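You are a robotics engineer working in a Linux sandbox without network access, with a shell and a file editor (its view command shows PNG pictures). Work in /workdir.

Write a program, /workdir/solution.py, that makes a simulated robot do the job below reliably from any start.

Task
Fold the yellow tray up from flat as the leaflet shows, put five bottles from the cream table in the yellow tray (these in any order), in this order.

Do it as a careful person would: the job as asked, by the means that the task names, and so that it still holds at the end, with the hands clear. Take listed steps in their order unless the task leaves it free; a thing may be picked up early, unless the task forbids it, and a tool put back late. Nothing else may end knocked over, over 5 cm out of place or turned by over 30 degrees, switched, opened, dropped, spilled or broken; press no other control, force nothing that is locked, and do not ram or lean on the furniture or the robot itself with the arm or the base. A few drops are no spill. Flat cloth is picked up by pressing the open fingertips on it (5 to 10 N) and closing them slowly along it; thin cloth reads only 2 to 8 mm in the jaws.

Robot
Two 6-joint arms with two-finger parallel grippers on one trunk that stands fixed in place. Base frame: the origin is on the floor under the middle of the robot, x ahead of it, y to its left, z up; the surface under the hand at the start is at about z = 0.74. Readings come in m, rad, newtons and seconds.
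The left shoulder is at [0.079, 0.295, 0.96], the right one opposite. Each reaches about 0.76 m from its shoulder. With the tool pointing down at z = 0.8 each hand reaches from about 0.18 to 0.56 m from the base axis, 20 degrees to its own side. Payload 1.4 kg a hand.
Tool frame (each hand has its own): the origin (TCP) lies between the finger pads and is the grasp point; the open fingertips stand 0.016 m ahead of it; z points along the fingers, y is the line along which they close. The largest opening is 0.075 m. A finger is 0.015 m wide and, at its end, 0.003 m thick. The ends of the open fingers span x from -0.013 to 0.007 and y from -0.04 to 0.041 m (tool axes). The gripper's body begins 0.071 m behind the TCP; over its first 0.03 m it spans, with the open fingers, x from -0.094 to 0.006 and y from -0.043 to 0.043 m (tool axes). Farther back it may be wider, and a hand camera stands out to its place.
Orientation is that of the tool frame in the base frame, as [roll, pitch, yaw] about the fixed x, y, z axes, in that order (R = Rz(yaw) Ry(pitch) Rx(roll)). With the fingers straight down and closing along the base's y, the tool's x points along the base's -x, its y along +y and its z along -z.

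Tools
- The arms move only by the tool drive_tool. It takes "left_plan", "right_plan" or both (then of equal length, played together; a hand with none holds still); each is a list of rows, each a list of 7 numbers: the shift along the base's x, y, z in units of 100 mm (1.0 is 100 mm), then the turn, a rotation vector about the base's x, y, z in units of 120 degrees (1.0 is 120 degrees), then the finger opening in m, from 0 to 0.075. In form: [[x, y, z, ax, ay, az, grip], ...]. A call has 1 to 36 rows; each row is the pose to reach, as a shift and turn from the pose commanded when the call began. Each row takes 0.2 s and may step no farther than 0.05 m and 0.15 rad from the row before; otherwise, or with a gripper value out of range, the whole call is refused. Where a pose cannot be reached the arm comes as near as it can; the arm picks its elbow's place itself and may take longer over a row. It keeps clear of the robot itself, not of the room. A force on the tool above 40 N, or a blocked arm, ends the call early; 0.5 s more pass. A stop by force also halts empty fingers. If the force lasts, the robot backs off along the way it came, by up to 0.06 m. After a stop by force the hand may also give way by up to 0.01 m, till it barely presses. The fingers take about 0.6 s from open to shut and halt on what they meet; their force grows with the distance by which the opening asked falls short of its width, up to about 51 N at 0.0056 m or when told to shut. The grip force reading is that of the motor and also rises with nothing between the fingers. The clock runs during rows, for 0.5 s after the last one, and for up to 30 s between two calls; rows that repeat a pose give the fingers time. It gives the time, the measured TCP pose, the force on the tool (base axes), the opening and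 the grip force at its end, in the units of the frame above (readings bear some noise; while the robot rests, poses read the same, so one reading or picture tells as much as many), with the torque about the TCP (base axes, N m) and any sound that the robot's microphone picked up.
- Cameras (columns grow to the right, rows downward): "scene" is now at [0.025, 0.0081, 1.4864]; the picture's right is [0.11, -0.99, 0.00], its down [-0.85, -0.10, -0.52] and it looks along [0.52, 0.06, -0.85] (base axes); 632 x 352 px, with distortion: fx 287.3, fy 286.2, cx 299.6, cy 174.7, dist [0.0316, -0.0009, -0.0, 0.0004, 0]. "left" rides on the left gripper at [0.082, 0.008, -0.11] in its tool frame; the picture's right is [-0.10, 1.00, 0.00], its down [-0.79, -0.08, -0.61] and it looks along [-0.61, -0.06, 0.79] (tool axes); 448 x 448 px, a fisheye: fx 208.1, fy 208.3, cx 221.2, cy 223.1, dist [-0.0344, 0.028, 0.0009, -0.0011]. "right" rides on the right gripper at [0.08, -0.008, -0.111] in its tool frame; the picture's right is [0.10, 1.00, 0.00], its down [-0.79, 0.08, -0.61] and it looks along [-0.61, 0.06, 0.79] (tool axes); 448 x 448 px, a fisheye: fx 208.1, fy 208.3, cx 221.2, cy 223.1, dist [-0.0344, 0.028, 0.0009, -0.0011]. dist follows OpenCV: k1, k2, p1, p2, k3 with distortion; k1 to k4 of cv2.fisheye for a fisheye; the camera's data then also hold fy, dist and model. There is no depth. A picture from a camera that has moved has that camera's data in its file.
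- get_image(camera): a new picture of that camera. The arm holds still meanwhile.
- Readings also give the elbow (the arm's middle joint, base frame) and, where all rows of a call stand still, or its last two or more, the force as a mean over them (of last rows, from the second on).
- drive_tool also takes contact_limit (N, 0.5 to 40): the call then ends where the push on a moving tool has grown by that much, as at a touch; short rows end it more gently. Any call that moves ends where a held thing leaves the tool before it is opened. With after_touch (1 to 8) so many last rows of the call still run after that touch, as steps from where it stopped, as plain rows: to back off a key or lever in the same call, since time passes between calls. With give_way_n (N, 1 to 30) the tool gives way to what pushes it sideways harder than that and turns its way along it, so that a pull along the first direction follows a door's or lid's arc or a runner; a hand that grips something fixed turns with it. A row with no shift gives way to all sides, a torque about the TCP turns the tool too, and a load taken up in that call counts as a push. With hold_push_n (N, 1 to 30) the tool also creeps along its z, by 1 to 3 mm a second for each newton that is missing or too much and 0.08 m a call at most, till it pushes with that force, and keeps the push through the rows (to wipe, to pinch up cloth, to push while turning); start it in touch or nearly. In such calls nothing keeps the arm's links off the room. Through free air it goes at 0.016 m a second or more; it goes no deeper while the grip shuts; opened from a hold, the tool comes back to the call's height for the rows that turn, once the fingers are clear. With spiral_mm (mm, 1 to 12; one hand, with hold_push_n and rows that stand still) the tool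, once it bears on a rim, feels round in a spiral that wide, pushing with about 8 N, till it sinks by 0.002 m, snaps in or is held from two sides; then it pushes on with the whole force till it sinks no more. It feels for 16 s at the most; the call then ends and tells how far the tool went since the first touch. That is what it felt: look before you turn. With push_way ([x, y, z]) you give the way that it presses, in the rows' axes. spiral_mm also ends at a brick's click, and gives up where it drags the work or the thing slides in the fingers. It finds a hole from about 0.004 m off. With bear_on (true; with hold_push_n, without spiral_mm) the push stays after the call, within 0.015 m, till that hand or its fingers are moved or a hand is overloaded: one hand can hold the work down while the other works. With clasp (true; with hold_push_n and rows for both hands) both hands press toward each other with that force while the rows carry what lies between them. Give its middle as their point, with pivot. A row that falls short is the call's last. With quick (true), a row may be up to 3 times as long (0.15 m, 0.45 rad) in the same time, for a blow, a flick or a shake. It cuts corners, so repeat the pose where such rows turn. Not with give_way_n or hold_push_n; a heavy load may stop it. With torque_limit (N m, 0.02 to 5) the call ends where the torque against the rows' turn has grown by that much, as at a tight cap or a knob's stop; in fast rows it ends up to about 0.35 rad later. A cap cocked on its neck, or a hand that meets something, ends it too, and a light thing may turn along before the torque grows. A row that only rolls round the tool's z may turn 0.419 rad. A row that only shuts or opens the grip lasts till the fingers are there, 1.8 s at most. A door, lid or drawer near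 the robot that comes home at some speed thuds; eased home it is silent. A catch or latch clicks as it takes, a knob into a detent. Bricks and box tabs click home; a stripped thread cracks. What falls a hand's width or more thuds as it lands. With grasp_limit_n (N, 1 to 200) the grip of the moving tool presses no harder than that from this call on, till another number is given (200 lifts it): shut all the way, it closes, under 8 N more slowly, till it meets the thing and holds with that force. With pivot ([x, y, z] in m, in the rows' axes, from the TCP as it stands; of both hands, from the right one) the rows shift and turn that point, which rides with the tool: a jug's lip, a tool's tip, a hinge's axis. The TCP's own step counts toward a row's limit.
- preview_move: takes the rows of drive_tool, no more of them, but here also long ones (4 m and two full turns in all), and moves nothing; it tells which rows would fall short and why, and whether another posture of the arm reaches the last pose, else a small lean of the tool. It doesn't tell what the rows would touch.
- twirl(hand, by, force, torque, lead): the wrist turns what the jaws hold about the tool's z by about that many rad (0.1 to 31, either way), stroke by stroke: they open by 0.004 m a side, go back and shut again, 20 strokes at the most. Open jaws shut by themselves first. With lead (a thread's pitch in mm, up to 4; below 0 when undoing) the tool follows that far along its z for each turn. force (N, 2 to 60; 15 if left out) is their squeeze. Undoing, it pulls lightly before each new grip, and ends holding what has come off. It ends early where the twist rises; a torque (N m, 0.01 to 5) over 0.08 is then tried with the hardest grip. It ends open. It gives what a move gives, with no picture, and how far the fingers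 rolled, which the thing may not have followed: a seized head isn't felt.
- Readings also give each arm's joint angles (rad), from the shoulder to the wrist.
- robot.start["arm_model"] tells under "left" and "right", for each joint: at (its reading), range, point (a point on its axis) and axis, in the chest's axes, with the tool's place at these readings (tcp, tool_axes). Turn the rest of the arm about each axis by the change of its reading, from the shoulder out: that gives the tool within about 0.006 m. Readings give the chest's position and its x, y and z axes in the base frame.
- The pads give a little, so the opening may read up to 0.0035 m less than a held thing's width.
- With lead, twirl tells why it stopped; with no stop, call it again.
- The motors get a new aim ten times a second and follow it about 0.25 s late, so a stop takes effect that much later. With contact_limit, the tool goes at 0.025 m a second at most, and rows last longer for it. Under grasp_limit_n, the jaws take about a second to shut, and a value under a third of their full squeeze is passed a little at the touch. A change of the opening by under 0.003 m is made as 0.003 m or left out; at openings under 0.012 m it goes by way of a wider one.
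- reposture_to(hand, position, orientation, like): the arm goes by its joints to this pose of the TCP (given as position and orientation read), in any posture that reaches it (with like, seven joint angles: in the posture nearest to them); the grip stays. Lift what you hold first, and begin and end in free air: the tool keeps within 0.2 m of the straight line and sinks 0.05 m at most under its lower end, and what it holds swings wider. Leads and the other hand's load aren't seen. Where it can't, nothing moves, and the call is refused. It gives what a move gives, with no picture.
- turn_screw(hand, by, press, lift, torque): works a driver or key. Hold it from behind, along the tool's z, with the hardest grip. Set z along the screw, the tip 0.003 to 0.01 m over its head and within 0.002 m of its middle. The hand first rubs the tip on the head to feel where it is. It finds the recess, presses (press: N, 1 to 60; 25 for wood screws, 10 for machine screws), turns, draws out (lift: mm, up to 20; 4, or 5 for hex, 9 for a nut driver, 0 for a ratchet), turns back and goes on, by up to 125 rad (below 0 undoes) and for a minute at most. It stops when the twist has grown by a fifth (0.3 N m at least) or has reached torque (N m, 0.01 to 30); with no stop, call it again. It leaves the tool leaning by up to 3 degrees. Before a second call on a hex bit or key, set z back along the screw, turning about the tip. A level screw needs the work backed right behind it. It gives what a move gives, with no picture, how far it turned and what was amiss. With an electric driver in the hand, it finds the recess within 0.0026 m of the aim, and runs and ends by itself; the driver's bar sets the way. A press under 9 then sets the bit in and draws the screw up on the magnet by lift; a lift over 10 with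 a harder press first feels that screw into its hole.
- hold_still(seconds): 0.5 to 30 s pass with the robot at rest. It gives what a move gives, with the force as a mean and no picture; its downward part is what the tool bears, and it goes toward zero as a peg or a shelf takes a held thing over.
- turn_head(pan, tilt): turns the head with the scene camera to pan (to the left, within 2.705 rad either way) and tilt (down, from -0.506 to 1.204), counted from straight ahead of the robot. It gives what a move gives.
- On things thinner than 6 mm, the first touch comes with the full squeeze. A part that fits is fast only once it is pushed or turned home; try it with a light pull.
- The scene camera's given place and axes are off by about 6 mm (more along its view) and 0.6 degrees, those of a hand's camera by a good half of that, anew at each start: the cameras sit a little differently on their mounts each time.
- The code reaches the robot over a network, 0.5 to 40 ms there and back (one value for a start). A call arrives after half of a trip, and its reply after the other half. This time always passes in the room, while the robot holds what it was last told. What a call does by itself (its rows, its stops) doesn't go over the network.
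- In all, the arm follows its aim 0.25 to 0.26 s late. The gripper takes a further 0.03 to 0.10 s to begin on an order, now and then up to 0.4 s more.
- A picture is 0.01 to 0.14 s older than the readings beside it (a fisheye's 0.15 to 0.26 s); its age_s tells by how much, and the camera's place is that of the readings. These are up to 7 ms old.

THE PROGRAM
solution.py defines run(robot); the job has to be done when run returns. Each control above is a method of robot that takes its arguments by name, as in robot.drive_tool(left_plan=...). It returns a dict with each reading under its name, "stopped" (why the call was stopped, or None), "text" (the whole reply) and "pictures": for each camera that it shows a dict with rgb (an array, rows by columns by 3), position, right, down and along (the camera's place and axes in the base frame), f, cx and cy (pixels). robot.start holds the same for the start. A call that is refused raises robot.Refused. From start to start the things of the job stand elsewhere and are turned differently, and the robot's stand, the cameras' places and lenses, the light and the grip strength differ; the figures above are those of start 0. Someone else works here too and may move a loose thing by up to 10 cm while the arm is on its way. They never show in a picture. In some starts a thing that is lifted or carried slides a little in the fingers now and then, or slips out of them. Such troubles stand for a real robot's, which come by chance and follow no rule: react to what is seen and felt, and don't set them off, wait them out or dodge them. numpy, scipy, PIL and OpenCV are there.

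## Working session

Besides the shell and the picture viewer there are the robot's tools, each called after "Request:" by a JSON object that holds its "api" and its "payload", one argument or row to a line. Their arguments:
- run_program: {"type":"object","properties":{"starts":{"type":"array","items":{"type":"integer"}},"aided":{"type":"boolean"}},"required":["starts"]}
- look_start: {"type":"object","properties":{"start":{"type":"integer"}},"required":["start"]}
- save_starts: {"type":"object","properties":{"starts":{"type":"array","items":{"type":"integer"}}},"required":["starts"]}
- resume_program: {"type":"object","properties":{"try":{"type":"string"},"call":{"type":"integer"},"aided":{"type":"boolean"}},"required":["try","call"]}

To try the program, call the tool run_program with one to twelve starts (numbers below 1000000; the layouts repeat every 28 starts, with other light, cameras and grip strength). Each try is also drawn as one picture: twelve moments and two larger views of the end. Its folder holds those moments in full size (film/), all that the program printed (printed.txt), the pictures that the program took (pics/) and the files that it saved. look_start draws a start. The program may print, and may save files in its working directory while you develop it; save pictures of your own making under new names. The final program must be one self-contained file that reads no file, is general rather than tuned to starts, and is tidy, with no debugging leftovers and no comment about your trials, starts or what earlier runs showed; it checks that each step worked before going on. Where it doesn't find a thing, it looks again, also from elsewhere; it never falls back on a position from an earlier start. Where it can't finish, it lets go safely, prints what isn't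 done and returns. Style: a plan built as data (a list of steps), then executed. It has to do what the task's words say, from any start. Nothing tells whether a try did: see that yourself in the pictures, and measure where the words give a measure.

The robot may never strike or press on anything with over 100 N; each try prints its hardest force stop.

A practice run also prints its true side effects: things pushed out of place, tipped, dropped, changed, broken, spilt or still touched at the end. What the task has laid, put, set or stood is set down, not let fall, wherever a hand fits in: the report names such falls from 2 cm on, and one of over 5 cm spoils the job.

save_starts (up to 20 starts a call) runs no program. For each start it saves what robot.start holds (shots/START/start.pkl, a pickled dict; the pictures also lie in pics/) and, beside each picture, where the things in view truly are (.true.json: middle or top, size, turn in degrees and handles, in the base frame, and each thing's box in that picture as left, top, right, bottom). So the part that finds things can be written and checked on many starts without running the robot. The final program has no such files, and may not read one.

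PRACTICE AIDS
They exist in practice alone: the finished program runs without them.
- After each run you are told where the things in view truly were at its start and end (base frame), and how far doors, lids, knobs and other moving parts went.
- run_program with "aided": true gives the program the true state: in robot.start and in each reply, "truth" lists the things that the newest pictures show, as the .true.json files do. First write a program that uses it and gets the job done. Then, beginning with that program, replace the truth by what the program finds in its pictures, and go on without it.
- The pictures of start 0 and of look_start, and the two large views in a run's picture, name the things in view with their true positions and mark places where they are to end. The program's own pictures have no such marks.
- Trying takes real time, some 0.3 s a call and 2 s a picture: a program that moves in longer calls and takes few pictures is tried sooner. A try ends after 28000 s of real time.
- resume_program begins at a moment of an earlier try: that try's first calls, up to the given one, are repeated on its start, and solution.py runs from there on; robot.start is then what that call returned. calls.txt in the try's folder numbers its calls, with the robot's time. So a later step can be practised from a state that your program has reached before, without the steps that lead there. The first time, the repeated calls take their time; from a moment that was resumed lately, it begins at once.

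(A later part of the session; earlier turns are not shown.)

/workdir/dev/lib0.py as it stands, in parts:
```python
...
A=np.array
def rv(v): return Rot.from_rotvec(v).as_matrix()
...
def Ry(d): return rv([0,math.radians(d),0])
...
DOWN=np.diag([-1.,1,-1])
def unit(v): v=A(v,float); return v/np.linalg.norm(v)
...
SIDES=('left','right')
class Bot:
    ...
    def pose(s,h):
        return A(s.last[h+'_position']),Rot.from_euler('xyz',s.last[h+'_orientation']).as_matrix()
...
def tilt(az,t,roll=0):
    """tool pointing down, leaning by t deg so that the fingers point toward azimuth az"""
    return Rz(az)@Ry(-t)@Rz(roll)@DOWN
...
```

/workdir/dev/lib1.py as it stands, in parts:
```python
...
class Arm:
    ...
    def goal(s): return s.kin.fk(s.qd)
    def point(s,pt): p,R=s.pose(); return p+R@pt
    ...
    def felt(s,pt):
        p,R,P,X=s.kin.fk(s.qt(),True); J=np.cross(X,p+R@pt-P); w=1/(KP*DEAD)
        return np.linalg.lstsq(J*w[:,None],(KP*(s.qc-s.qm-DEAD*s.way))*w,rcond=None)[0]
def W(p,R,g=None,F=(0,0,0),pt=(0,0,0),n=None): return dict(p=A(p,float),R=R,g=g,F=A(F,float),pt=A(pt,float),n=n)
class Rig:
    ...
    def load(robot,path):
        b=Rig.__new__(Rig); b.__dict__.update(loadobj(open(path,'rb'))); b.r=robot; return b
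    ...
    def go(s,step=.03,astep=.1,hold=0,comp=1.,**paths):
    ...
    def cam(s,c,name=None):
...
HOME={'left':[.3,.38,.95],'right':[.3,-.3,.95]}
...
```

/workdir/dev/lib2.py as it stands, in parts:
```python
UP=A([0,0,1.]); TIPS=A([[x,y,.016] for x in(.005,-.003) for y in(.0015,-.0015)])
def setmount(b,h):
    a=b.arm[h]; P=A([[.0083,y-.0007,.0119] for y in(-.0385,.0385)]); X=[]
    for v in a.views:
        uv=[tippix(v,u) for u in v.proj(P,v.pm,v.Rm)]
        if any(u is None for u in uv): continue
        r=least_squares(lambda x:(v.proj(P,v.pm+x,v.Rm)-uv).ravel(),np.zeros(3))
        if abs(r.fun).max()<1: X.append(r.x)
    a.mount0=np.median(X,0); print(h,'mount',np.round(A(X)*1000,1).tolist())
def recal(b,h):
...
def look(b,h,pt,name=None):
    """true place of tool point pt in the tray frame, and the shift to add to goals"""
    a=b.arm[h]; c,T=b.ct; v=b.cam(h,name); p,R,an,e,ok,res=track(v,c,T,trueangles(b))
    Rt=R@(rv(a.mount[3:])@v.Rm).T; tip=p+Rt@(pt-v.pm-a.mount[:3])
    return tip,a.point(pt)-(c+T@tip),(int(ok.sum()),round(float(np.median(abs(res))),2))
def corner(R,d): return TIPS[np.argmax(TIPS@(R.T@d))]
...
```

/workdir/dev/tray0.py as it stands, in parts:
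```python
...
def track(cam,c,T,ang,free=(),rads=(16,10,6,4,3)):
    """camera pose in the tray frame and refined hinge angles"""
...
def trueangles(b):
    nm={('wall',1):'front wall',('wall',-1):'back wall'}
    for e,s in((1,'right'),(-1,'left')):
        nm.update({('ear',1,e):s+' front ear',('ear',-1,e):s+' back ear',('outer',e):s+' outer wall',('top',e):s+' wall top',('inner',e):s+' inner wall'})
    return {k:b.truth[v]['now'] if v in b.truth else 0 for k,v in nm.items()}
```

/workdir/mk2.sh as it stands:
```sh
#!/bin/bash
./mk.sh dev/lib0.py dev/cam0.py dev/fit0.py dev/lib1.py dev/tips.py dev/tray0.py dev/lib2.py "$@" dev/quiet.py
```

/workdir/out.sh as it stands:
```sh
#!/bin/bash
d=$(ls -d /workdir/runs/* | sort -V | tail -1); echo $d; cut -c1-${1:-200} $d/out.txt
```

```bash
cd /workdir && cat dev/lib1.py dev/tips.py
```

```text
import sys,types
class _P(pickle.Pickler):
    def reducer_override(s,o):
        if not isinstance(o,type) and globals().get(type(o).__name__) is type(o) and type(o).__module__==__name__: return (dict,([('__cls__',type(o).__name__),*o.__dict__.items()],))
        return NotImplemented
def dumpobj(o,f): _P(f).dump(o); f.close()
def loadobj(f):
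    def fix(o):
        if isinstance(o,dict):
            d={k:fix(v) for k,v in o.items()}
            if '__cls__' in d: C=globals()[d.pop('__cls__')]; x=C.__new__(C); x.__dict__.update(d); return x
            return d
        if isinstance(o,list): return [fix(v) for v in o]
        return o
    return fix(pickle.load(f))
KP=A([80,80,80,10,10,10.]); DEAD=A([.005,.015,.008,.012,.010,.007])
JO=[0,1,3,4,5,6]
class Arm:
    def __init__(s,h,start):
        s.h=h; s.kin=Kin(start['arm_model'][h],A(start['chest position']))
        s.qm=s.kin.at.copy(); s.cmd=s.kin.fk(s.qm); s.qc=s.qm.copy()
        s.qd=s.qm.copy(); s.way=np.zeros(6); s.off=np.zeros(6); s.play=np.zeros(6); s.grip=.075; s.F=np.zeros(3); s.pt=np.zeros(3)
        s.mount=np.zeros(6); s.views=[]
    def qt(s): return s.qm+s.off-s.play*s.way
    def pose(s): return s.kin.fk(s.qt())
    def goal(s): return s.kin.fk(s.qd)
    def point(s,pt): p,R=s.pose(); return p+R@pt
    def torque(s,q,F,pt):
        p,R,P,X=s.kin.fk(q,True); return np.cross(X,p+R@pt-P)@F
    def felt(s,pt):
        p,R,P,X=s.kin.fk(s.qt(),True); J=np.cross(X,p+R@pt-P); w=1/(KP*DEAD)
        return np.linalg.lstsq(J*w[:,None],(KP*(s.qc-s.qm-DEAD*s.way))*w,rcond=None)[0]
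def W(p,R,g=None,F=(0,0,0),pt=(0,0,0),n=None): return dict(p=A(p,float),R=R,g=g,F=A(F,float),pt=A(pt,float),n=n)
class Rig:
    def __init__(s,robot):
        s.r=robot; s.arm={h:Arm(h,robot.start) for h in SIDES}; s.truth={}; s.take(robot.start)
    calls=-1
    def save(s,name):
        d={k:v for k,v in s.__dict__.items() if k!='r'}; dumpobj(d,open(f'ck_{name}.pkl','wb')); print('CHECKPOINT',name,'call',s.calls)
    @staticmethod
    def load(robot,path):
        b=Rig.__new__(Rig); b.__dict__.update(loadobj(open(path,'rb'))); b.r=robot; return b
    def take(s,r):
        s.calls+=1
        if 'left_position' in r:
            s.last=r
            for h,a in s.arm.items(): a.qm=A(r[h+'_joint angles'])[JO]; a.width=r[h+'_grip_width']
        s.now=r.get('truth',[])
        for t in s.now:
            if t['name']!='bottle': s.truth[t['name'].replace('yellow tray','').strip()]=t
        return r
    angles=Bot.angles; moved=Bot.moved; tray=Bot.tray
    def go(s,step=.03,astep=.1,hold=0,comp=1.,**paths):
        kw={k:paths.pop(k) for k in list(paths) if k not in SIDES}
        paths={h:(w if isinstance(w,list) else [w]) for h,w in paths.items()}
        st={h:dict(q=s.arm[h].qd,g=s.arm[h].grip,F=s.arm[h].F,way=s.arm[h].way) for h in paths}
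        rows={h:[] for h in paths}
        for i in range(max(map(len,paths.values()))):
            seg={}; n=1
            for h in paths:
                w=paths[h][min(i,len(paths[h])-1)]; p,R=s.arm[h].kin.fk(st[h]['q']); a=p+R@w['pt']; r=logR(w['R']@R.T)
                seg[h]=(w,a,R,r,dict(st[h])); n=max(n,w['n'] or 1,math.ceil(np.linalg.norm(w['p']-a)/step-.05),math.ceil(np.linalg.norm(r)/astep-.05))
            for h,(w,a,R0,r,z) in seg.items():
                arm=s.arm[h]
                for k in range(1,n+1):
                    f=k/n; R=rv(r*f)@R0; p=a+(w['p']-a)*f-R@w['pt']
                    q,e=arm.kin.ik(p,R,st[h]['q'])
                    if e>2e-3: raise RuntimeError(f'{h} seg {i} {k}/{n} unreachable e={e:.4f} p={p} q={q}')
                    way=np.clip(st[h]['way']+(q-st[h]['q'])/.003,-1,1)
                    F=z['F']+(w['F']-z['F'])*f; g=z['g'] if w['g'] is None else z['g']+(w['g']-z['g'])*f
                    qc=q-arm.off+comp*way*(DEAD+arm.play)+arm.torque(q,F,w['pt'])/KP
                    st[h]=dict(q=q,g=g,F=F,way=way,qc=np.clip(qc,arm.kin.rng[:,0]+.005,arm.kin.rng[:,1]-.005)); rows[h].append(st[h])
        for h in paths: rows[h]+=[rows[h][-1]]*hold
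        return s.send(rows,**kw)
    def send(s,rows,**kw):
        out={h:[] for h in rows}; prev={h:s.arm[h].cmd for h in rows}
        for i in range(len(next(iter(rows.values())))):
            new={h:s.arm[h].kin.fk(rows[h][i]['qc']) for h in rows}
            n=max(max(math.ceil(np.linalg.norm(new[h][0]-prev[h][0])/.048),math.ceil(np.linalg.norm(logR(new[h][1]@prev[h][1].T))/.145),1) for h in rows)
            for h in rows:
                r=logR(new[h][1]@prev[h][1].T)
                out[h]+=[(prev[h][0]+(new[h][0]-prev[h][0])*k/n,rv(r*k/n)@prev[h][1],rows[h][i]) for k in range(1,n+1)]
            prev=new
        N=len(next(iter(out.values())))
        for i in range(0,N,36):
            args={h+'_plan':[[*map(float,(p-s.arm[h].cmd[0])*10),*map(float,logR(R@s.arm[h].cmd[1].T)/math.radians(120)),float(np.clip(z['g'],0,.075))] for p,R,z in out[h][i:i+36]] for h in rows}
            r=s.take(s.r.drive_tool(**args,**kw))
            extra=[l for l in r['text'].split('\n') if not l.startswith(('left_','right_','chest','head','time','left joints','right joints'))]
            if extra: print('   note:',[e[:170] for e in extra])
            if 'out of reach' in r['text'] or r['stopped']: raise RuntimeError('stopped')
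            for h in rows:
                a=s.arm[h]; p,R,z=out[h][min(N,i+36)-1]; a.cmd=(p,R); a.qd,a.grip,a.F,a.way,a.qc=z['q'],z['g'],z['F'],z['way'],z['qc']
        return r
    def cam(s,c,name=None):
        r=s.take(s.r.get_image(camera=c)); p=r['pictures'][c]; cam=Cam(p)
        if c in SIDES:
            a=s.arm[c]; pt=A(s.last[c+'_position']); Rt=Rot.from_euler('xyz',s.last[c+'_orientation']).as_matrix()
            cam.pm=Rt.T@(cam.p-pt); cam.Rm=Rt.T@cam.R; cam.q=a.qm.copy(); cam.way=a.way.copy()
            pt,Rt=a.pose(); cam.p=pt+Rt@(cam.pm+a.mount[:3]); cam.R=Rt@rv(a.mount[3:])@cam.Rm
        if name:
            cv2.imwrite(f'x_{name}.png',p['rgb'][:,:,::-1]); pickle.dump(dict(pic=p,cam=cam.__dict__,truth=s.now,last={k:v for k,v in s.last.items() if k!='pictures'}),open(f'x_{name}.pkl','wb'))
        return cam
    def calibrate(s,h,c,T):
        a=s.arm[h]
        def f(x):
            o=[]
            for v in a.views:
                p,R=a.kin.fk(v.q+x[:6]-x[6:12]*v.way); o.append(np.r_[(p+R@(v.pm+x[12:15])-c-T@v.tp)/.0015,logR(R@rv(x[15:18])@v.Rm@(T@v.tR).T)/.006])
            return np.r_[np.concatenate(o),x[:6]/A([.015,.015,.02,.04,.04,.04]),(x[6:12]-.005)/.004,x[12:15]/.002,x[15:18]/.004]
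        r=least_squares(f,np.r_[a.off,a.play,a.mount],loss='soft_l1',x_scale=.01)
        a.qd=a.qd+r.x[:6]-a.off; a.off,a.play,a.mount=r.x[:6],np.maximum(r.x[6:12],0),r.x[12:]
        print(h,'off',np.round(a.off*1000),'play',np.round(a.play*1000),'mount',np.round(a.mount*1000,1),'rms',np.round(np.sqrt(np.mean(r.fun[:-18].reshape(-1,6)**2,0)),1))
    def show(s,h,tag='',pt=None):
        a=s.arm[h]; c,T=s.ct; pt=a.pt if pt is None else pt; p,R=a.pose(); g,G=a.goal()
        print(f"{tag} {h[0]} tip={np.round(T.T@(p+R@pt-c)*1000,1)} goal={np.round(T.T@(g+G@pt-c)*1000)} F={np.round(T.T@a.felt(pt),1)} Fr={np.round(T.T@A(s.last[h+'_contact_force']))} w={a.width*1000:.1f} {s.angles()}")
HOME={'left':[.3,.38,.95],'right':[.3,-.3,.95]}
def prologue(b):
    b.go(**{h:W(HOME[h],DOWN,.075) for h in SIDES})
    b.cam('scene'); c,T=b.tray(); b.ct=c,T
    for h,sg in (('left',1),('right',-1)):
        for x,y,z,az,t in [(0,.05,.12,-60,15),(-.06,.09,.09,-10,25),(.05,.03,.1,-90,28),(-.04,.02,.07,-70,10),(0,.1,.12,-40,30),(.03,.04,.07,-80,20)]:
            b.go(**{h:W(c+T@[x,sg*y,z],T@tilt(az*sg,t))}); v=b.cam(h); v.tp,v.tR,*_=fitcam(v,c,T); b.arm[h].views.append(v)
        b.calibrate(h,c,T)
        b.go(**{h:[W(c+T@[0,sg*.08,.15],T@tilt(-60*sg,20)),W(HOME[h],DOWN)]})
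    return c,T
def lowtip(R,side,g):
    """lowest point of the pad of one finger"""
    return A([.007 if R[2,0]<-.03 else -.013 if R[2,0]>.03 else -.003,side*g/2,.016])
def tippix(cam,guess):
    """pixel of the fingertip near guess"""
    x0,y0=np.round(guess).astype(int)-16; k=6
    g=cv2.resize(cam.img[y0:y0+40,x0:x0+33].max(2).astype(np.float32),None,fx=k,fy=k,interpolation=cv2.INTER_CUBIC)
    lo=np.percentile(g,4); hi=np.percentile(g,70)
    n,lab,st,_=cv2.connectedComponentsWithStats((g<lo+.45*(hi-lo)).astype(np.uint8))
    if n<2: return None
    i=1+np.argmax(st[1:,4]); ys,xs=np.nonzero(lab==i); top=ys<ys.min()+2*k
    if ys.min()==0 or np.ptp(xs[top])>8*k: return None
    return A([x0+(xs[top].mean()+.5)/k-.5,y0+(ys.min()+.5)/k-.5])
```

```bash
cd /workdir && cat dev/tray0.py dev/lib2.py dev/e18.py dev/quiet.py
```

```text
CARD=.003
def rod(v): return cv2.Rodrigues(A(v,float))[0]
def blank():
    """panels: name -> (parent, hinge point, hinge axis, outline, free edges)"""
    out={'floor':(None,None,None,A([(.069,-.113),(.069,.113),(-.069,.113),(-.069,-.113)]),())}
    for a in(1,-1):
        out['wall',a]=('floor',A([a*.069,0,.0015]),A([0,-a,0.]),A([(.069,-.1115),(.1173,-.1115),(.1173,.1115),(.069,.1115)])*[a,1],(1,))
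        for e in(1,-1):
            out['ear',a,e]=(('wall',a),A([0,e*.110,.0015]),A([e,0,0.]),A([(.1155,.110),(.113,.150),(.0997,.176),(.0765,.176),(.0727,.172),(.0727,.110)])*[a,e],(0,1,2,4))
    for e in(1,-1):
        out['outer',e]=('floor',A([0,e*.113,.0015]),A([e,0,0.]),A([(.0705,.113),(.0705,.1615),(-.0705,.1615),(-.0705,.113)])*[1,e],(0,2))
        out['top',e]=(('outer',e),A([0,e*.1615,.0015]),A([e,0,0.]),A([(.067,.1615),(.067,.168),(-.067,.168),(-.067,.1615)])*[1,e],())
        out['inner',e]=(('top',e),A([0,e*.168,.0015]),A([e,0,0.]),A([(.0667,.168),(.0638,.215),(.051,.215),(.022,.215),(-.022,.215),(-.051,.215),(-.0638,.215),(-.0667,.168)])*[1,e],(0,1,3,5,6))
    return out
PANELS=blank(); NAMES=list(PANELS); HINGES=NAMES[1:]
def frames(ang):
    F={'floor':(np.eye(3),np.zeros(3))}
    for k in HINGES:
        par,p,ax,_,_=PANELS[k]; R0,t0=F[par]; R=rod(ax*math.radians(ang[k])); F[k]=(R0@R,t0+R0@(p-R@p))
    return F
def inside(poly,xy):
    e=np.roll(poly,-1,0)-poly; s=np.sign(np.cross(np.r_[e[0],0],np.r_[e[1],0])[2])
    return (s*(e[:,0]*(xy[:,None,1]-poly[:,1])-e[:,1]*(xy[:,None,0]-poly[:,0]))>-1e-9).all(1)
def cast(F,o,D,names=NAMES):
    """distance along each ray to each panel, inf where it misses"""
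    out=np.full((len(names),len(D)),np.inf)
    for i,k in enumerate(names):
        R,t=F[k]; oo=(o-t)@R; d=D@R; s=((CARD if oo[2]>CARD/2 else 0)-oo[2])/np.where(abs(d[:,2])<1e-9,1e-9,d[:,2])
        ok=(s>0)&inside(PANELS[k][3],oo[:2]+d[:,:2]*s[:,None]); out[i,ok]=s[ok]
    return out
def rim():
    P=[];N=[];K=[]
    for i,k in enumerate(NAMES):
        poly=PANELS[k][3]
        for j in PANELS[k][4]:
            a,b=poly[j],poly[(j+1)%len(poly)]; n=max(2,round(np.linalg.norm(b-a)/.006)); t=unit(b-a); o=A([t[1],-t[0]]); o*=np.sign(o@(a-poly.mean(0)))
            for f in (np.arange(n)+.7)/(n+.4): P.append([*(a+(b-a)*f),0]); N.append([*o,0]); K.append(i)
    return A(P),A(N),A(K)
RIM=rim()
def rimpoints(F,o):
    P,N,K=RIM; R=A([F[k][0] for k in NAMES])[K]; t=A([F[k][1] for k in NAMES])[K]
    z=np.einsum('ni,ni->n',o-t,R[:,:,2])>CARD/2
    return np.einsum('nij,nj->ni',R,P+np.outer(z,[0,0,CARD]))+t,np.einsum('nij,nj->ni',R,N),R[:,:,2]
def track(cam,c,T,ang,free=(),rads=(16,10,6,4,3)):
    """camera pose in the tray frame and refined hinge angles"""
    C=chroma(cam.img); dark=darkmask(cam); p0=T.T@(cam.p-c); R0=T.T@cam.R; x=np.zeros(6+len(free)); K=RIM[2]
    def state(x): return p0+x[:3],rod(x[3:6])@R0,{**ang,**{k:ang[k]+math.degrees(v) for k,v in zip(free,x[6:])}}
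    for rad in rads:
        p,R,an=state(x); F=frames(an); P,N,Z=rimpoints(F,p)
        Q=P+N*.003-p; Q/=np.linalg.norm(Q,axis=1,keepdims=True); seen=np.isinf(cast(F,p,Q)).all(0)
        uv=cam.proj(P,p,R); t=cam.proj(P+np.cross(Z,N)*.001,p,R)-uv; o=cam.proj(P+N*.001,p,R)-uv
        n=np.stack([t[:,1],-t[:,0]],1); n/=np.linalg.norm(n,axis=1,keepdims=True)+1e-9; n*=np.sign((n*o).sum(1))[:,None]
        s=np.arange(-rad-3,rad+3.01,.5); X=uv[:,None]+n[:,None]*s[None,:,None]
        v=map_coordinates(C,[X[...,1],X[...,0]],order=1); dk=map_coordinates(dark,[X[...,1],X[...,0]],order=0,cval=1)
        g=v[:,:-4]-v[:,4:]; sg=s[2:-2]; k=np.argmax((g*(1-.4*np.abs(sg)/rad))[:,4:-4],1)+4; i=np.arange(len(P)); j=k[:,None]+np.arange(-3,4)
        w=np.maximum(g[i[:,None],j]-.4*g[i,k][:,None],0); e=uv+n*((w*sg[j]).sum(1)/(w.sum(1)+1e-6))[:,None]
        ok=seen&(g[i,k]>15)&(dk[i,k+2]==0)&(v[i,np.minimum(k+8,len(s)-1)]<.6*v[i,k-4])
        def f(x):
            p,R,an=state(x); PP=rimpoints(frames(an),p)[0] if free else P
            return np.r_[((cam.proj(PP[ok],p,R)-e[ok])*n[ok]).sum(1),x[:3]/.02*rad/6,x[3:6]/.07*rad/6,x[6:]/.2*rad/6]
        r=least_squares(f,x,loss='cauchy',f_scale=max(.5,rad/5),x_scale=[.01]*3+[.05]*(3+len(free))); x=r.x
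    return (*state(x),e,ok,r.fun[:ok.sum()])
def trueangles(b):
    nm={('wall',1):'front wall',('wall',-1):'back wall'}
    for e,s in((1,'right'),(-1,'left')):
        nm.update({('ear',1,e):s+' front ear',('ear',-1,e):s+' back ear',('outer',e):s+' outer wall',('top',e):s+' wall top',('inner',e):s+' inner wall'})
    return {k:b.truth[v]['now'] if v in b.truth else 0 for k,v in nm.items()}
UP=A([0,0,1.]); TIPS=A([[x,y,.016] for x in(.005,-.003) for y in(.0015,-.0015)])
def setmount(b,h):
    a=b.arm[h]; P=A([[.0083,y-.0007,.0119] for y in(-.0385,.0385)]); X=[]
    for v in a.views:
        uv=[tippix(v,u) for u in v.proj(P,v.pm,v.Rm)]
        if any(u is None for u in uv): continue
        r=least_squares(lambda x:(v.proj(P,v.pm+x,v.Rm)-uv).ravel(),np.zeros(3))
        if abs(r.fun).max()<1: X.append(r.x)
    a.mount0=np.median(X,0); print(h,'mount',np.round(A(X)*1000,1).tolist())
def recal(b,h):
    a=b.arm[h]; c,T=b.ct
    def f(x):
        o=[]
        for v in a.views:
            p,R=a.kin.fk(v.q+x[:6]-x[6:12]*v.way); o.append(np.r_[(p+R@(v.pm+x[12:15])-c-T@v.tp)/.0015,logR(R@rv(x[15:18])@v.Rm@(T@v.tR).T)/.006])
        return np.r_[np.concatenate(o),x[:6]/A([.015,.015,.02,.04,.04,.04]),(x[6:12]-.005)/.004,(x[12:15]-a.mount0)/.0002,x[15:18]/.004]
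    r=least_squares(f,np.r_[a.off,a.play,a.mount0,0,0,0],loss='soft_l1',x_scale=.01)
    a.qd=a.qd+r.x[:6]-a.off; a.off,a.play,a.mount=r.x[:6],np.maximum(r.x[6:12],0),r.x[12:]
    print(h,'off',np.round(a.off*1000),'play',np.round(a.play*1000),'mount',np.round(a.mount*1000,1),'rms',np.round(np.sqrt(np.mean(r.fun[:-18].reshape(-1,6)**2,0)),1))
def look(b,h,pt,name=None):
    """true place of tool point pt in the tray frame, and the shift to add to goals"""
    a=b.arm[h]; c,T=b.ct; v=b.cam(h,name); p,R,an,e,ok,res=track(v,c,T,trueangles(b))
    Rt=R@(rv(a.mount[3:])@v.Rm).T; tip=p+Rt@(pt-v.pm-a.mount[:3])
    return tip,a.point(pt)-(c+T@tip),(int(ok.sum()),round(float(np.median(abs(res))),2))
def corner(R,d): return TIPS[np.argmax(TIPS@(R.T@d))]
def hold(b,h,x,y,R,F=12):
    c,T=b.ct; pt=b.arm[h].pt=corner(R,-UP); p=c+T@[x,y,.003]
    b.go(**{h:[W(p+UP*.1,R,0,pt=pt),W(p+UP*.015,R,0,pt=pt)]}); b.go(**{h:[W(p,R,pt=pt),W(p,R,F=[0,0,-F],pt=pt,n=3)]},step=.005); b.show(h,'hold')
def lift(b,h,H,d0,Lf,R,N,top,name):
    """H, d0 in the tray frame"""
    c,T=b.ct; a=b.arm[h]; pt=a.pt=corner(R,unit(-T@d0-.3*UP)); low=corner(R,-UP); dz=(R@(pt-low))[2]
    sh=np.zeros(3); P=lambda p:c+T@p+sh
    p=H+d0*(Lf+.005)+UP*dz
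    b.go(**{h:[W(P(p+UP*.06),R,0,pt=pt),W(P(p+UP*.01),R,0,pt=pt)]},step=.02)
    tip,sh,q=look(b,h,pt); print(name,'hover',np.round(tip*1000,1),np.round(sh*1000,1),q)
    sh=sh+(a.goal()[0]-a.pose()[0])*[0,0,1]
    b.go(**{h:[W(P(p),R,pt=pt),W(P(p-UP*.001),R,F=-UP,pt=pt)]},step=.004)
    tip,sh,q=look(b,h,pt); print('   landed',np.round(tip*1000,1),np.round(sh*1000,1),q)
    b.go(**{h:W(P(H+d0*Lf+UP*dz),R,F=-T@d0*N-UP,pt=pt,n=5)})
    tip,_,q=look(b,h,pt); print('   pushed',np.round(tip*1000,1),np.round(T.T@a.felt(pt),1),b.angles())
    for th in range(10,top+1,10):
        t=math.radians(th); d=d0*math.cos(t)+UP*math.sin(t)
        b.go(**{h:W(P(H+d*Lf+UP*dz),R,F=-T@d*N,pt=pt,n=3)},step=.003); print('  ',th,np.round(T.T@(a.point(pt)-c-sh)*1000,1),b.angles())
    b.go(**{h:[W(P(H+d*Lf),R,pt=pt,n=2),W(P(H+d0*(Lf+.012)+UP*d[2]*Lf),R,pt=pt)]},step=.01); b.show(h,'after')
    return sh
def fold(b,h,H,d0,Lf,R,th0,psi,sh,top=160,m=.011,k=.15):
    c,T=b.ct; a=b.arm[h]; pt=a.pt=corner(R,unit(-T@d0-.3*UP)); P=lambda p:c+T@p+sh
    D=lambda th:d0*math.cos(math.radians(th))+UP*math.sin(math.radians(th))
    m0=min(m,(Lf*D(th0)[2]-.002)/D(psi)[2])
    def wp(th):
        mm=m0+(m-m0)*np.clip((th-psi+50)/40,0,1)
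        p=H+Lf*D(th)-mm*D(max(psi,th))-D(th+90)*.0015; t=k*math.radians(max(0,min(th-th0,.45*th+5.5)))/(Lf-mm*(th>psi))
        N=2.5*np.clip((psi-10-th)/30,0,1); return W(P(p),R,F=T@(t*D(th+90)-N*D(th)),pt=pt)
    w=wp(th0); b.go(**{h:[W(w['p']+T@d0*.01,R,pt=pt),W(w['p'],R,pt=pt),w]},step=.005)
    for th in range(int(th0/15+1)*15,top+1,15):
        b.go(**{h:[wp(th-7.5),wp(th)]},step=.005); print('  ',th,np.round(T.T@(a.point(pt)-wp(th)['p'])*1000,1),np.round(T.T@a.felt(pt),1),b.angles())
    b.go(**{h:[*[W(wp(t)['p'],R,pt=pt) for t in(top-15,top-30,top-45,top-60,top-75)],W(P(H+d0*.02+UP*.07),R,pt=pt)]},step=.015); b.show(h,'after')
def run(robot):
    b=Rig.load(robot,'/workdir/runs/015_start19/ck_cal.pkl'); c,T=b.ct
    for h in SIDES: setmount(b,h); recal(b,h)
    hold(b,'right',-.01,-.06,T@tilt(75,30),15); b.cam('scene'); b.save('hold')
    X,Y=np.eye(3)[:2]
    H=A([.069,.07,.0]); R=T@tilt(-20,25)
    sh=lift(b,'left',H,X,.0483,R,3,50,'far'); b.save('far1')
    fold(b,'left',H+[0,0,.0015],X,.0483,R,b.truth['front wall']['now'],113,sh,165); b.cam('left','l1'); b.cam('right','r1'); b.save('far2')
    H=A([-.069,.08,.0]); R=T@tilt(-90,15)
    sh=lift(b,'left',H,-X,.0483,R,3,50,'near'); b.save('near1')
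    fold(b,'left',H+[0,0,.0015],-X,.0483,R,b.truth['back wall']['now'],97,sh,165); b.cam('left','l2'); b.cam('right','r2'); b.save('near2')
_run=run
def run(robot):
    import io,contextlib,traceback
    f=io.StringIO()
    with contextlib.redirect_stdout(f):
        try: _run(robot)
        except Exception: print(traceback.format_exc()[-900:])
    open('out.txt','w').write(f.getvalue())
```

View /workdir/start0/pics/000_scene.png

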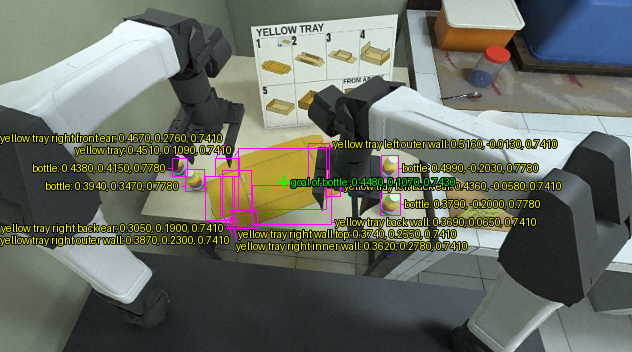

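```bash
cd /workdir && ls runs | tail -5; ./out.sh 220; cat dev/mont.py; cat dev/e16.py; cat dev/e15.py; ls runs/027_start19; nproc; free -g
```

```text
023_start19
024_start19
025_start19
026_start19
027_start19
/workdir/runs/027_start19
left mount [[5.6, 3.2, -5.3], [5.2, 3.2, -5.5], [5.5, 3.2, -5.6], [5.3, 3.3, -5.6], [5.6, 3.5, -5.3], [5.6, 3.3, -5.3]]
left off [ -9.  28. -38.  51.  12. -57.] play [ 7.  4.  1.  3.  2. 10.] mount [ 5.5  3.3 -5.4  4.2  0.7 -2.4] rms [0.6 0.7 0.5 0.5 0.5 1. ]
right mount [[0.2, 0.4, 0.4], [0.8, 0.0, 0.7], [0.4, 0.3, 0.8], [0.3, 0.4, 0.8], [0.4, 0.7, 0.6], [0.1, 0.4, 0.6]]
right off [13. -3.  6. -5. 46. 53.] play [4. 3. 5. 6. 4. 5.] mount [ 0.3  0.4  0.6 -0.3  1.8  1.5] rms [0.3 0.5 0.3 0.5 0.4 0.4]
hold r tip=[-13.8 -61.6   2.8] goal=[-10. -60.   3.] F=[  0.1   0.1 -14.5] Fr=[ 2. -0. 19.] w=0.0  | [0.431, 0.049, 0.741] 98.0 t0
CHECKPOINT hold call 31
far hover [123.4  65.7  12.1] [-1.8  4.4 -2.4] (88, 0.06)
   landed [123.6  72.8   1.2] [-2.8  0.6 -1.7] (86, 0.06)
   pushed [121.   72.2   1.3] [-4.2 -0.   1.1] 
   10 [107.7  75.7   2.3]  | [0.43, 0.049, 0.741] 98.0 t0
   20 [94.1 79.6  2.1] 
   30 [85.5 80.   6.7] 
   40 [81.5 79.9 12.4] 
   50 [76.1 78.9 19.7] 
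after l tip=[124.2  72.3  33.1] goal=[127.  71.  35.] F=[-0.7  0.4  2.4] Fr=[-7.  4. -0.] w=0.0 
CHECKPOINT far1 call 43
   15 [-18.6   6.  -10.8] [-0.7 -0.5  0.7] 
   30 [-22.2   6.1 -12.3] [-0.5 -0.4  0.6] 
   45 [-24.8   7.3 -13.4] [-0.6 -0.3  1.3] 
   60 [-27.5   9.1 -15.5] [-0.1 -0.5  0.2] 
   75 [-27.6   8.6 -16.5] [-0.2 -0.3  0.5] 
   90 [-24.1   6.7 -13.6] [ 0.1 -0.4 -0.6] 
   105 [-26.2   4.5 -13.6] [-0.3  0.3  1.4] 
   120 [-36.2  10.  -18.2] [-0.6  0.1  1.8] 
   135 [-38.1  12.3 -19.5] [-0.  -0.1 -0. ] 
   150 [-36.4  14.3 -18.1] [ 0.5 -0.4 -1.8] 
   165 [-31.   13.3  -8.1] [  2.8  -1.5 -10.3] 
after l tip=[85.1 72.7 68.6] goal=[86. 71. 70.] F=[-0.2 -0.1  0.7] Fr=[-4.  1. -1.] w=0.0 
CHECKPOINT far2 call 58
near hover [-123.    84.     9.9] [-1.3 -3.8 -0.9] (97, 0.05)
   landed [-124.2   82.5    0.8] [-0.8 -4.   0.8] (88, 0.06)
   pushed [-116.6   79.7    2. ] [ 3.  -0.4 -2.6]  | [0.431, 0.049, 0.741] 98.0 t0
   10 [-108.3   75.5   10.6] bw=1
   20 [-100.4   73.    18.5] bw=1
   30 [-97.5  73.9  24.5] bw=1
   40 [-94.2  75.3  31.2] bw=1
   50 [-90.6  78.2  36.3] bw=1
after l tip=[-130.2   76.4   37.7] goal=[-131.   76.   38.] F=[-0.2  0.   0.6] Fr=[ 2. -2. -1.] w=0.0 bw=1
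CHECKPOINT near1 call 70
   15 [12.4 -5.4  3.5] [1.  0.4 0.6] bw=1
   30 [16.1 -8.6  4.2] [ 0.7  0.6 -0. ] bw=1
   45 [16.2 -6.5  3.6] [0.4 0.6 1. ] bw=1
   60 [16.  -5.2  1.6] [0.1 0.6 1.4] bw=1
   75 [15.3 -4.6  1.6] [-0.1  0.5  2. ] bw=1
   90 [18.8 -4.6  3.1] [ 0.1 -0.  -0.1] bw=1
   105 [23.4 -5.2  2.4] [0.3 0.1 0.3] bw=1
   120 [20.2 -2.9  0.1] [0.2 0.2 1.7] bw=1
   135 [18.7 -1.7 -1.7] [0.2 0.1 0.4] bw=1
   150 [14.5  0.2 -6. ] [-0.5  0.1  0.9] bw=1
   165 [ 4.7  3.2 -9.1] [-0.5  0.3  1.2] bw=1
after l tip=[-91.2  75.8  72.5] goal=[-90.  76.  72.] F=[-0.2  0.4  2.2] Fr=[ 3. -1. -2.] w=0.0 bw=1
CHECKPOINT near2 call 85
import sys,cv2,glob,numpy as np,os
# mont.py run cols scale names...
run=sys.argv[1]; cols=int(sys.argv[2]); sc=float(sys.argv[3]); names=sys.argv[4:]
d=sorted(glob.glob(f'/workdir/runs/{run}*'))[-1] if run!='last' else sorted(glob.glob('/workdir/runs/*'),key=lambda s:int(os.path.basename(s).split('_')[0]))[-1]
fs=[]
for n in names or ['*']:
    fs+=sorted(glob.glob(f'{d}/**/x_{n}.png',recursive=True)) or sorted(glob.glob(f'{d}/{n}.png'))
ims=[]
for f in fs:
    im=cv2.imread(f)
    if im.shape[1]==632 and os.environ.get('CROP'):
        x0,y0,x1,y1=map(int,os.environ['CROP'].split(',')); im=im[y0:y1,x0:x1]; k=448/im.shape[1]; im=cv2.resize(im,None,fx=k*sc,fy=k*sc,interpolation=cv2.INTER_CUBIC)
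    else: im=cv2.resize(im,None,fx=sc,fy=sc,interpolation=cv2.INTER_CUBIC if sc>1 else cv2.INTER_AREA)
    cv2.putText(im,os.path.basename(f)[:-4].replace('x_',''),(4,16),0,.55,(0,0,255),2); ims.append(im)
H=max(i.shape[0] for i in ims); W=max(i.shape[1] for i in ims)
rows=(len(ims)+cols-1)//cols
out=np.zeros((rows*H,cols*W,3),np.uint8)
for k,i in enumerate(ims): out[k//cols*H:k//cols*H+i.shape[0],k%cols*W:k%cols*W+i.shape[1]]=i
cv2.imwrite('/workdir/tmp/m.png',out); print(d,out.shape)
def run(robot):
    b=Rig.load(robot,'/workdir/runs/015_start19/ck_cal.pkl'); c,T=b.ct; L,Rr=b.arm['left'],b.arm['right']
    P=lambda x,y,z:c+T@A([x,y,z])*.001
    RR=T@tilt(75,35); Rr.pt=pr=A([0,0,.016])
    b.go(right=[W(P(0,-60,100),RR,0,pt=pr),W(P(0,-60,20),RR,0,pt=pr)])
    b.go(right=[W(P(0,-60,3),RR,0,pt=pr),W(P(0,-60,3),RR,0,F=[0,0,-18],pt=pr,n=3)],step=.005); b.show('right')
    b.cam('scene'); b.save('hold'); X,Y=T[:,0],T[:,1]
    b.go(left=W(P(120,70,80),T@tilt(-35,20),0))
    flick(b,'left',P(69,70,0),X,.0483,T@tilt(-35,20),0,A([.002,0,.0205]),2.5,'front wall')
    b.go(left=W(P(-100,70,80),T@Ry(-5)@tilt(-90,12),.075))
    R=T@Ry(-8)@tilt(-90,12); sd=-np.sign((T.T@R)[0,1])
    flick(b,'left',P(-69,70,0),-X,.0483,R,.075,A([.002,sd*.0375,.0205]),2.5,'back wall')
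    R=T@Rx(-8)@tilt(0,0); sd=np.sign((T.T@R)[1,1])
    b.go(left=W(P(0,190,100),R,.075))
    flick(b,'left',P(0,113,0),Y,.102,R,.075,A([0,sd*.0375,.0205]),2.,'right outer wall')
def run(robot):
    b=Rig.load(robot,'/workdir/runs/023_start19/ck_ear3.pkl'); c,T=b.ct; L,Rr=b.arm['left'],b.arm['right']
    P=lambda x,y,z:c+T@A([x,y,z])*.001
    RL=T@Rx(-20)@tilt(0,0); L.pt=pl=A([0,0,.0205]); x=-92
    def arc(th,r=50): t=math.radians(th); return W(P(x,110+r*math.cos(t)+3*math.sin(t),1.5+r*math.sin(t)-3*math.cos(t)),RL,0,pt=pl)
    for top,wait in [(130,0),(130,0),(130,30),(130,30),(150,0),(150,0),(150,10),(170,0),(170,10)]:
        b.go(left=[arc(t,50 if t<125 else 45) for t in range(50,top+1,10)],step=.01); b.show('left',top)
        if wait: b.take(robot.hold_still(seconds=wait))
        b.go(left=[arc(t,50 if t<125 else 45) for t in range(top,49,-10)],step=.01); b.show('left',f'  back after {wait}')
    b.save('ear4')
    al=math.radians(90); e=A([0,math.cos(al),math.sin(al)]); R0=tilt(0,20); H=A([-69,0,1.5]); p0=A([-94,110,1.5])+35*e; L.pt=np.zeros(3)
    b.go(left=[W(P(-92,140,100),T@R0,.06),W(P(*(p0-60*R0[:,2])),T@R0,.06),W(P(*p0),T@R0,.06)],step=.015); b.show('left'); b.cam('left','l1')
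    b.go(left=[W(P(*p0),T@R0,0,n=4)],hold=3); b.show('left'); b.save('pinch')
    for th in range(5,51,5):
        b.go(left=W(P(*(H+Ry(th)@(p0-H))),T@Ry(th)@R0),step=.004,astep=.04); b.show('left',th); print('      ',np.round((L.qc-L.qm-DEAD*L.way)*KP,2),b.last['left_wrist_torque'])
    b.cam('left','l2'); b.save('w60')
    b.go(left=[W(*L.goal(),.03,n=4)],hold=2); b.show('left'); b.cam('left','l3')
calls.txt
ck_far1.pkl
ck_far2.pkl
ck_hold.pkl
ck_near1.pkl
ck_near2.pkl
film
film.png
out.txt
pics
printed.txt
solution.py
x_l1.pkl
x_l1.png
x_l2.pkl
x_l2.png
x_r1.pkl
x_r1.png
x_r2.pkl
x_r2.png
2
               total        used        free      shared  buff/cache   available
Mem:               3           0           3           0           0           3
Swap:              0           0           0
```

```bash
cd /workdir && cat > dev/e19.py <<'EOF'
def ang(b,n): return b.truth[n]['now']
def elift(b,h,H,d0,Lf,R,g,pt,N,Fd,ths,name):
    c,T=b.ct; a=b.arm[h]; a.pt=pt
    sh=np.zeros(3); P=lambda p:c+T@p+sh
    p=H+d0*(Lf+.006)
    b.go(**{h:[W(P(p+UP*.06),R,g,pt=pt),W(P(p+UP*.01),R,g,pt=pt)]},step=.02)
    tip,sh,q=look(b,h,pt); print(name,'hover',np.round(tip*1000,1),np.round(sh*1000,1),q)
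    sh=sh+(a.goal()[0]-a.pose()[0])*[0,0,1]
    b.go(**{h:[W(P(p),R,pt=pt),W(P(p-UP*.001),R,F=-UP*Fd,pt=pt)]},step=.004)
    tip,sh,q=look(b,h,pt); print('   landed',np.round(tip*1000,1),np.round(sh*1000,1),np.round(T.T@a.felt(pt),1))
    for n in (N*.5,N):
        b.go(**{h:W(P(H+d0*Lf),R,F=-T@d0*n-UP*Fd,pt=pt,n=4)})
        tip,s2,q=look(b,h,pt); print('   pushed',np.round(tip*1000,1),np.round(T.T@a.felt(pt),1),ang(b,name))
    for th in ths:
        t=math.radians(th); d=d0*math.cos(t)+UP*math.sin(t)
        b.go(**{h:W(P(H+d*Lf),R,F=-T@d*N,pt=pt,n=2)},step=.003); x=T.T@(a.point(pt)-c-s2)
        print('  ',th,np.round(x*1000,1),np.round(T.T@a.felt(pt),1),ang(b,name))
        if (x-H)@d<Lf-.008 and ang(b,name)<th-8: break
    b.go(**{h:[W(P(H+d*Lf+UP*.002),R,pt=pt,n=2),W(P(H+d0*(Lf+.012)+UP*(d[2]*Lf+.01)),R,pt=pt)]},step=.01); print('  after',ang(b,name))
def run(robot):
    b=Rig.load(robot,'/workdir/runs/027_start19/ck_hold.pkl'); c,T=b.ct
    X,Y=np.eye(3)[:2]
    R=T@tilt(-20,25)
    elift(b,'left',A([.069,.07,0]),X,.0483,R,0,corner(R,unit(-T@X-.3*UP)),5,3,[0,2,4,6,8,10,13,16,20,25,30,40],'front wall')
    b.go(left=W(c+T@[-.1,.08,.1],T@Ry(-20)@tilt(-90,10),.075))
    R=T@Ry(-20)@tilt(-90,10); sd=-np.sign((T.T@R)[0,1])
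    elift(b,'left',A([-.069,.08,0]),-X,.0483,R,.075,A([.005,sd*.0375,.016]),4,2,[0,2,4,6,8,10,13,16,20,25,30,40],'back wall')
EOF
./mk2.sh dev/e19.py
```

```text
(no output)
```

Request:
{"api": "resume_program", "payload": {
  "try": "027_start19",
  "call": 31,
  "aided": true
}}

```text
start 19: the program ran to its end; ended at 82 s after 31 calls; force stops 0; side effects: stall tray is still touched; picture: runs/028_start19/film.png
truly, at the start (base frame, m): yellow tray middle [0.431, 0.049, 0.741], turned 98.0 degrees; bottle middle [0.46, 0.326, 0.778], turned -20.0 degrees; yellow tray inside top [0.427, 0.049, 0.743], turned 98.0 degrees; bottle middle [0.596, 0.3, 0.778], turned 58.0 degrees; bottle middle [0.374, -0.218, 0.778], turned 150.0 degrees; bottle middle [0.341, 0.332, 0.778], turned -94.0 degrees; bottle middle [0.428, -0.296, 0.778], turned -58.0 degrees; yellow tray left back ear middle [0.359, -0.103, 0.741], turned to 0.0 degrees (shut 90.0, open 0.0); yellow tray right back ear middle [0.321, 0.176, 0.741], turned to 0.0 degrees (shut 90.0, open 0.0); yellow tray right wall top middle [0.408, 0.212, 0.741], turned to 0.0 degrees (shut 90.0, open 0.0); yellow tray right inner wall middle [0.405, 0.239, 0.741], turned to 0.0 degrees (shut 90.0, open 0.0); yellow tray right outer wall middle [0.412, 0.185, 0.741], turned to 0.0 degrees (shut 90.0, open 0.0); yellow tray back wall middle [0.338, 0.036, 0.741], turned to 0.0 degrees (shut 90.0, open 0.0); yellow tray left outer wall middle [0.449, -0.087, 0.741], turned to 0.0 degrees (shut 90.0, open 0.0); yellow tray left wall top middle [0.453, -0.114, 0.741], turned to 0.0 degrees (shut 90.0, open 0.0); yellow tray left inner wall middle [0.457, -0.141, 0.741], turned to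 0.0 degrees (shut 90.0, open 0.0)
truly, at the end (base frame, m): yellow tray middle [0.43, 0.049, 0.741], turned 98.0 degrees; bottle middle [0.46, 0.326, 0.778], turned -20.0 degrees; bottle middle [0.596, 0.3, 0.778], turned 58.0 degrees; bottle middle [0.374, -0.218, 0.778], turned 150.0 degrees; bottle middle [0.341, 0.332, 0.778], turned -94.0 degrees; yellow tray left outer wall middle [0.449, -0.087, 0.741], turned to 0.0 degrees (shut 90.0, open 0.0); yellow tray right back ear middle [0.319, 0.175, 0.742], turned to 0.0 degrees (shut 90.0, open 0.0); yellow tray back wall middle [0.338, 0.036, 0.742], turned to 0.0 degrees (shut 90.0, open 0.0); yellow tray left wall top middle [0.453, -0.114, 0.742], turned to -0.0 degrees (shut 90.0, open 0.0); yellow tray left back ear middle [0.359, -0.103, 0.742], turned to 0.0 degrees (shut 90.0, open 0.0); yellow tray front wall middle [0.522, 0.062, 0.741], turned to 0.0 degrees (shut 90.0, open 0.0); yellow tray right outer wall middle [0.411, 0.185, 0.741], turned to 0.0 degrees (shut 90.0, open 0.0); yellow tray left inner wall middle [0.457, -0.141, 0.742], turned to -0.0 degrees (shut 90.0, open 0.0); yellow tray left front ear middle [0.541, -0.077, 0.742], turned to 0.0 degrees (shut 90.0, open 0.0); yellow tray right wall top middle [0.407, 0.212, 0.742], turned to -0.0 degrees (shut 90.0, open 0.0); yellow tray right inner wall middle [0.403, 0.239, 0.742], turned to -0.0 degrees (shut 90.0, open 0.0)
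truly, parts that move: yellow tray left back ear turns from 90 (shut) to 0 (open) degrees: 0 at the start, 0 to 0 on the way, 0 at the end; yellow tray right back ear turns from 90 (shut) to 0 (open) degrees: 0 at the start, 0 to 0 on the way, 0 at the end; yellow tray right wall top turns from 90 (shut) to 0 (open) degrees: 0 at the start, 0 to 0 on the way, -0 at the end; yellow tray right inner wall turns from 90 (shut) to 0 (open) degrees: 0 at the start, 0 to 0 on the way, -0 at the end; yellow tray right outer wall turns from 90 (shut) to 0 (open) degrees: 0 at the start, 0 to 0 on the way, 0 at the end; yellow tray back wall turns from 90 (shut) to 0 (open) degrees: 0 at the start, 0 to 0 on the way, 0 at the end; yellow tray left outer wall turns from 90 (shut) to 0 (open) degrees: 0 at the start, 0 to 0 on the way, 0 at the end; yellow tray left wall top turns from 90 (shut) to 0 (open) degrees: 0 at the start, 0 to 0 on the way, -0 at the end
```

```bash
cd /workdir && ./out.sh
```

```text
/workdir/runs/028_start19
front wall hover [124.3  65.5  13.1] [-1.3  5.  -3. ] (87, 0.05)
   landed [122.6  70.3   1.5] [-2.6  1.4 -2.5] [ 1.4 -0.1 -5.6]
   pushed [121.6  70.8   1.3] [-3.8  0.1 -0.8] 0.0
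   pushed [121.3  70.7   1.5] [-6.1  0.  -0.8] -0.0
   0 [121.5  70.7   2.9] [-5.9 -0.1  1.7] -0.0
   2 [122.1  70.4   3. ] [-6.4  0.1  2.4] -0.0
   4 [121.6  70.5   3.9] [-6.4  0.1  2.4] 0.0
   6 [115.7  70.9   5.7] [-4.6 -0.4 -0.3] -0.0
   8 [109.3  70.4   5.9] [-3.7 -0.4 -1. ] -0.0
   10 [104.1  70.7   5.3] [-3.2 -0.2 -0.7] -0.0
  after -0.0
back wall hover [-122.3   86.5    6.9] [-3.5 -6.2  1.7] (140, 0.06)
   landed [-127.6   86.3    0. ] [-2.3 -5.2  2.5] [ 0.7 -1.  -4.9]
   pushed [-127.4   85.7   -0.1] [ 4.1 -0.6 -5.5] 0.0
   pushed [-127.4   85.9    0.3] [ 6.1 -0.8 -5.3] 0.0
   0 [-127.3   85.7    0.4] [ 6.2 -0.8 -3.7] 0.0
   2 [-101.7   76.2    8.5] [ 1.5 -0.5 -0.1] 0.0
   4 [-101.1   75.4    9.9] [ 1.1 -0.3  0.6] 0.0
   6 [-99.4  73.2  13. ] [ 1.  -0.1  0.2] 0.0
   8 [-98.9  72.6  14.2] [0.7 0.1 0.9] 0.0
   10 [-98.1  71.7  16.4] [0.4 0.3 1.1] 0.0
  after 0.0
```

```bash
cd /workdir && cat > dev/e20.py <<'EOF'
def run(robot):
    b=Rig.load(robot,'/workdir/runs/015_start19/ck_cal.pkl'); c,T=b.ct
    for h in SIDES: setmount(b,h); recal(b,h)
    out=[]
    for h,sg in(('left',1),('right',-1)):
        a=b.arm[h]; pt=a.pt=A([0,0,.016]); p=c+T@[-.03,sg*.04,.003]
        b.go(**{h:W(p+UP*.1,T@tilt(-40*sg,0),0,pt=pt)})
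        for az,ro,ts in[(-40,0,(0,6,12,20,30,40)),(-40,90,(10,20,30,45)),(-40,-90,(10,20,30,45)),(35,-180,(6,12,20,30,45))]:
            for t in ts:
                R=T@tilt(az*sg,t,ro*sg)
                if t==ts[0] and ro: b.go(**{h:[W(p+UP*.04,T@tilt(-40*sg,5),pt=pt)]})
                b.go(**{h:[W(p+UP*.02,R,pt=pt)]}); b.go(**{h:[W(p,R,pt=pt),W(p,R,F=-UP*4,pt=pt)]},step=.005)
                v=b.cam(h); pp,RR,an,e,ok,res=track(v,c,T,trueangles(b)); Rt=RR@(rv(a.mount[3:])@v.Rm).T; tip=pp+Rt@(pt-v.pm-a.mount[:3])
                n=-Rt[2]; out.append((h,n,tip[2]-.003)); print(h[0],ro*sg,t,np.round(n,2),'%.2f'%(tip[2]*1000-3),ok.sum(),np.round(a.felt(pt),1))
                b.go(**{h:[W(p+UP*.02,R,pt=pt)]})
        b.go(**{h:[W(p+UP*.1,T@tilt(-40*sg,5),pt=pt),W(HOME[h],DOWN)]})
    pickle.dump(out,open('touch.pkl','wb'))
EOF
./mk2.sh dev/e20.py
```

```text
(no output)
```

Request:
{"api": "resume_program", "payload": {
  "try": "015_start19",
  "call": 28,
  "aided": true
}}

```text
start 19: the program ran to its end; ended at 235 s after 162 calls; force stops 0; side effects: none; picture: runs/029_start19/film.png
truly, at the start (base frame, m): yellow tray middle [0.431, 0.049, 0.741], turned 98.0 degrees; bottle middle [0.46, 0.326, 0.778], turned -20.0 degrees; yellow tray inside top [0.427, 0.049, 0.743], turned 98.0 degrees; bottle middle [0.596, 0.3, 0.778], turned 58.0 degrees; bottle middle [0.374, -0.218, 0.778], turned 150.0 degrees; bottle middle [0.341, 0.332, 0.778], turned -94.0 degrees; bottle middle [0.428, -0.296, 0.778], turned -58.0 degrees; yellow tray left back ear middle [0.359, -0.103, 0.741], turned to 0.0 degrees (shut 90.0, open 0.0); yellow tray right back ear middle [0.321, 0.176, 0.741], turned to 0.0 degrees (shut 90.0, open 0.0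); yellow tray right wall top middle [0.408, 0.212, 0.741], turned to 0.0 degrees (shut 90.0, open 0.0); yellow tray right inner wall middle [0.405, 0.239, 0.741], turned to 0.0 degrees (shut 90.0, open 0.0); yellow tray right outer wall middle [0.412, 0.185, 0.741], turned to 0.0 degrees (shut 90.0, open 0.0); yellow tray back wall middle [0.338, 0.036, 0.741], turned to 0.0 degrees (shut 90.0, open 0.0); yellow tray left outer wall middle [0.449, -0.087, 0.741], turned to 0.0 degrees (shut 90.0, open 0.0); yellow tray left wall top middle [0.453, -0.114, 0.741], turned to 0.0 degrees (shut 90.0, open 0.0); yellow tray left inner wall middle [0.457, -0.141, 0.741], turned to 0.0 degrees (shut 90.0, open 0.0)
truly, at the end (base frame, m): yellow tray middle [0.442, 0.048, 0.742], turned 98.0 degrees; bottle middle [0.46, 0.326, 0.778], turned -20.0 degrees; yellow tray inside top [0.438, 0.048, 0.743], turned 98.0 degrees; bottle middle [0.596, 0.3, 0.778], turned 58.0 degrees; bottle middle [0.374, -0.218, 0.778], turned 150.0 degrees; bottle middle [0.341, 0.332, 0.778], turned -94.0 degrees; bottle middle [0.428, -0.296, 0.778], turned -58.0 degrees; deer card middle [0.353, -0.452, 0.824], turned -90.0 degrees; yellow tray right inner wall middle [0.416, 0.238, 0.742], turned to -0.0 degrees (shut 90.0, open 0.0); fish card middle [0.415, -0.53, 0.824], turned -90.0 degrees; yellow tray right wall top middle [0.42, 0.212, 0.742], turned to -0.0 degrees (shut 90.0, open 0.0); yellow tray right back ear middle [0.332, 0.175, 0.742], turned to 0.1 degrees (shut 90.0, open 0.0); yellow tray left back ear middle [0.37, -0.103, 0.742], turned to 0.2 degrees (shut 90.0, open 0.0); yellow tray right outer wall middle [0.424, 0.185, 0.742], turned to 0.0 degrees (shut 90.0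, open 0.0); yellow tray left inner wall middle [0.468, -0.142, 0.742], turned to -0.0 degrees (shut 90.0, open 0.0); yellow tray left wall top middle [0.464, -0.115, 0.742], turned to -0.0 degrees (shut 90.0, open 0.0)
truly, parts that move: yellow tray left back ear turns from 90 (shut) to 0 (open) degrees: 0 at the start, 0 to 0.2 on the way, 0.2 at the end; yellow tray right back ear turns from 90 (shut) to 0 (open) degrees: 0 at the start, 0 to 0.1 on the way, 0.1 at the end; yellow tray right wall top turns from 90 (shut) to 0 (open) degrees: 0 at the start, 0 to 0 on the way, -0 at the end; yellow tray right inner wall turns from 90 (shut) to 0 (open) degrees: 0 at the start, 0 to 0 on the way, -0 at the end; yellow tray right outer wall turns from 90 (shut) to 0 (open) degrees: 0 at the start, 0 to 0 on the way, 0 at the end; yellow tray back wall turns from 90 (shut) to 0 (open) degrees: 0 at the start, -0.1 to 0 on the way, -0 at the end; yellow tray left outer wall turns from 90 (shut) to 0 (open) degrees: 0 at the start, 0 to 0 on the way, 0 at the end; yellow tray left wall top turns from 90 (shut) to 0 (open) degrees: 0 at the start, 0 to 0 on the way, -0 at the end
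```

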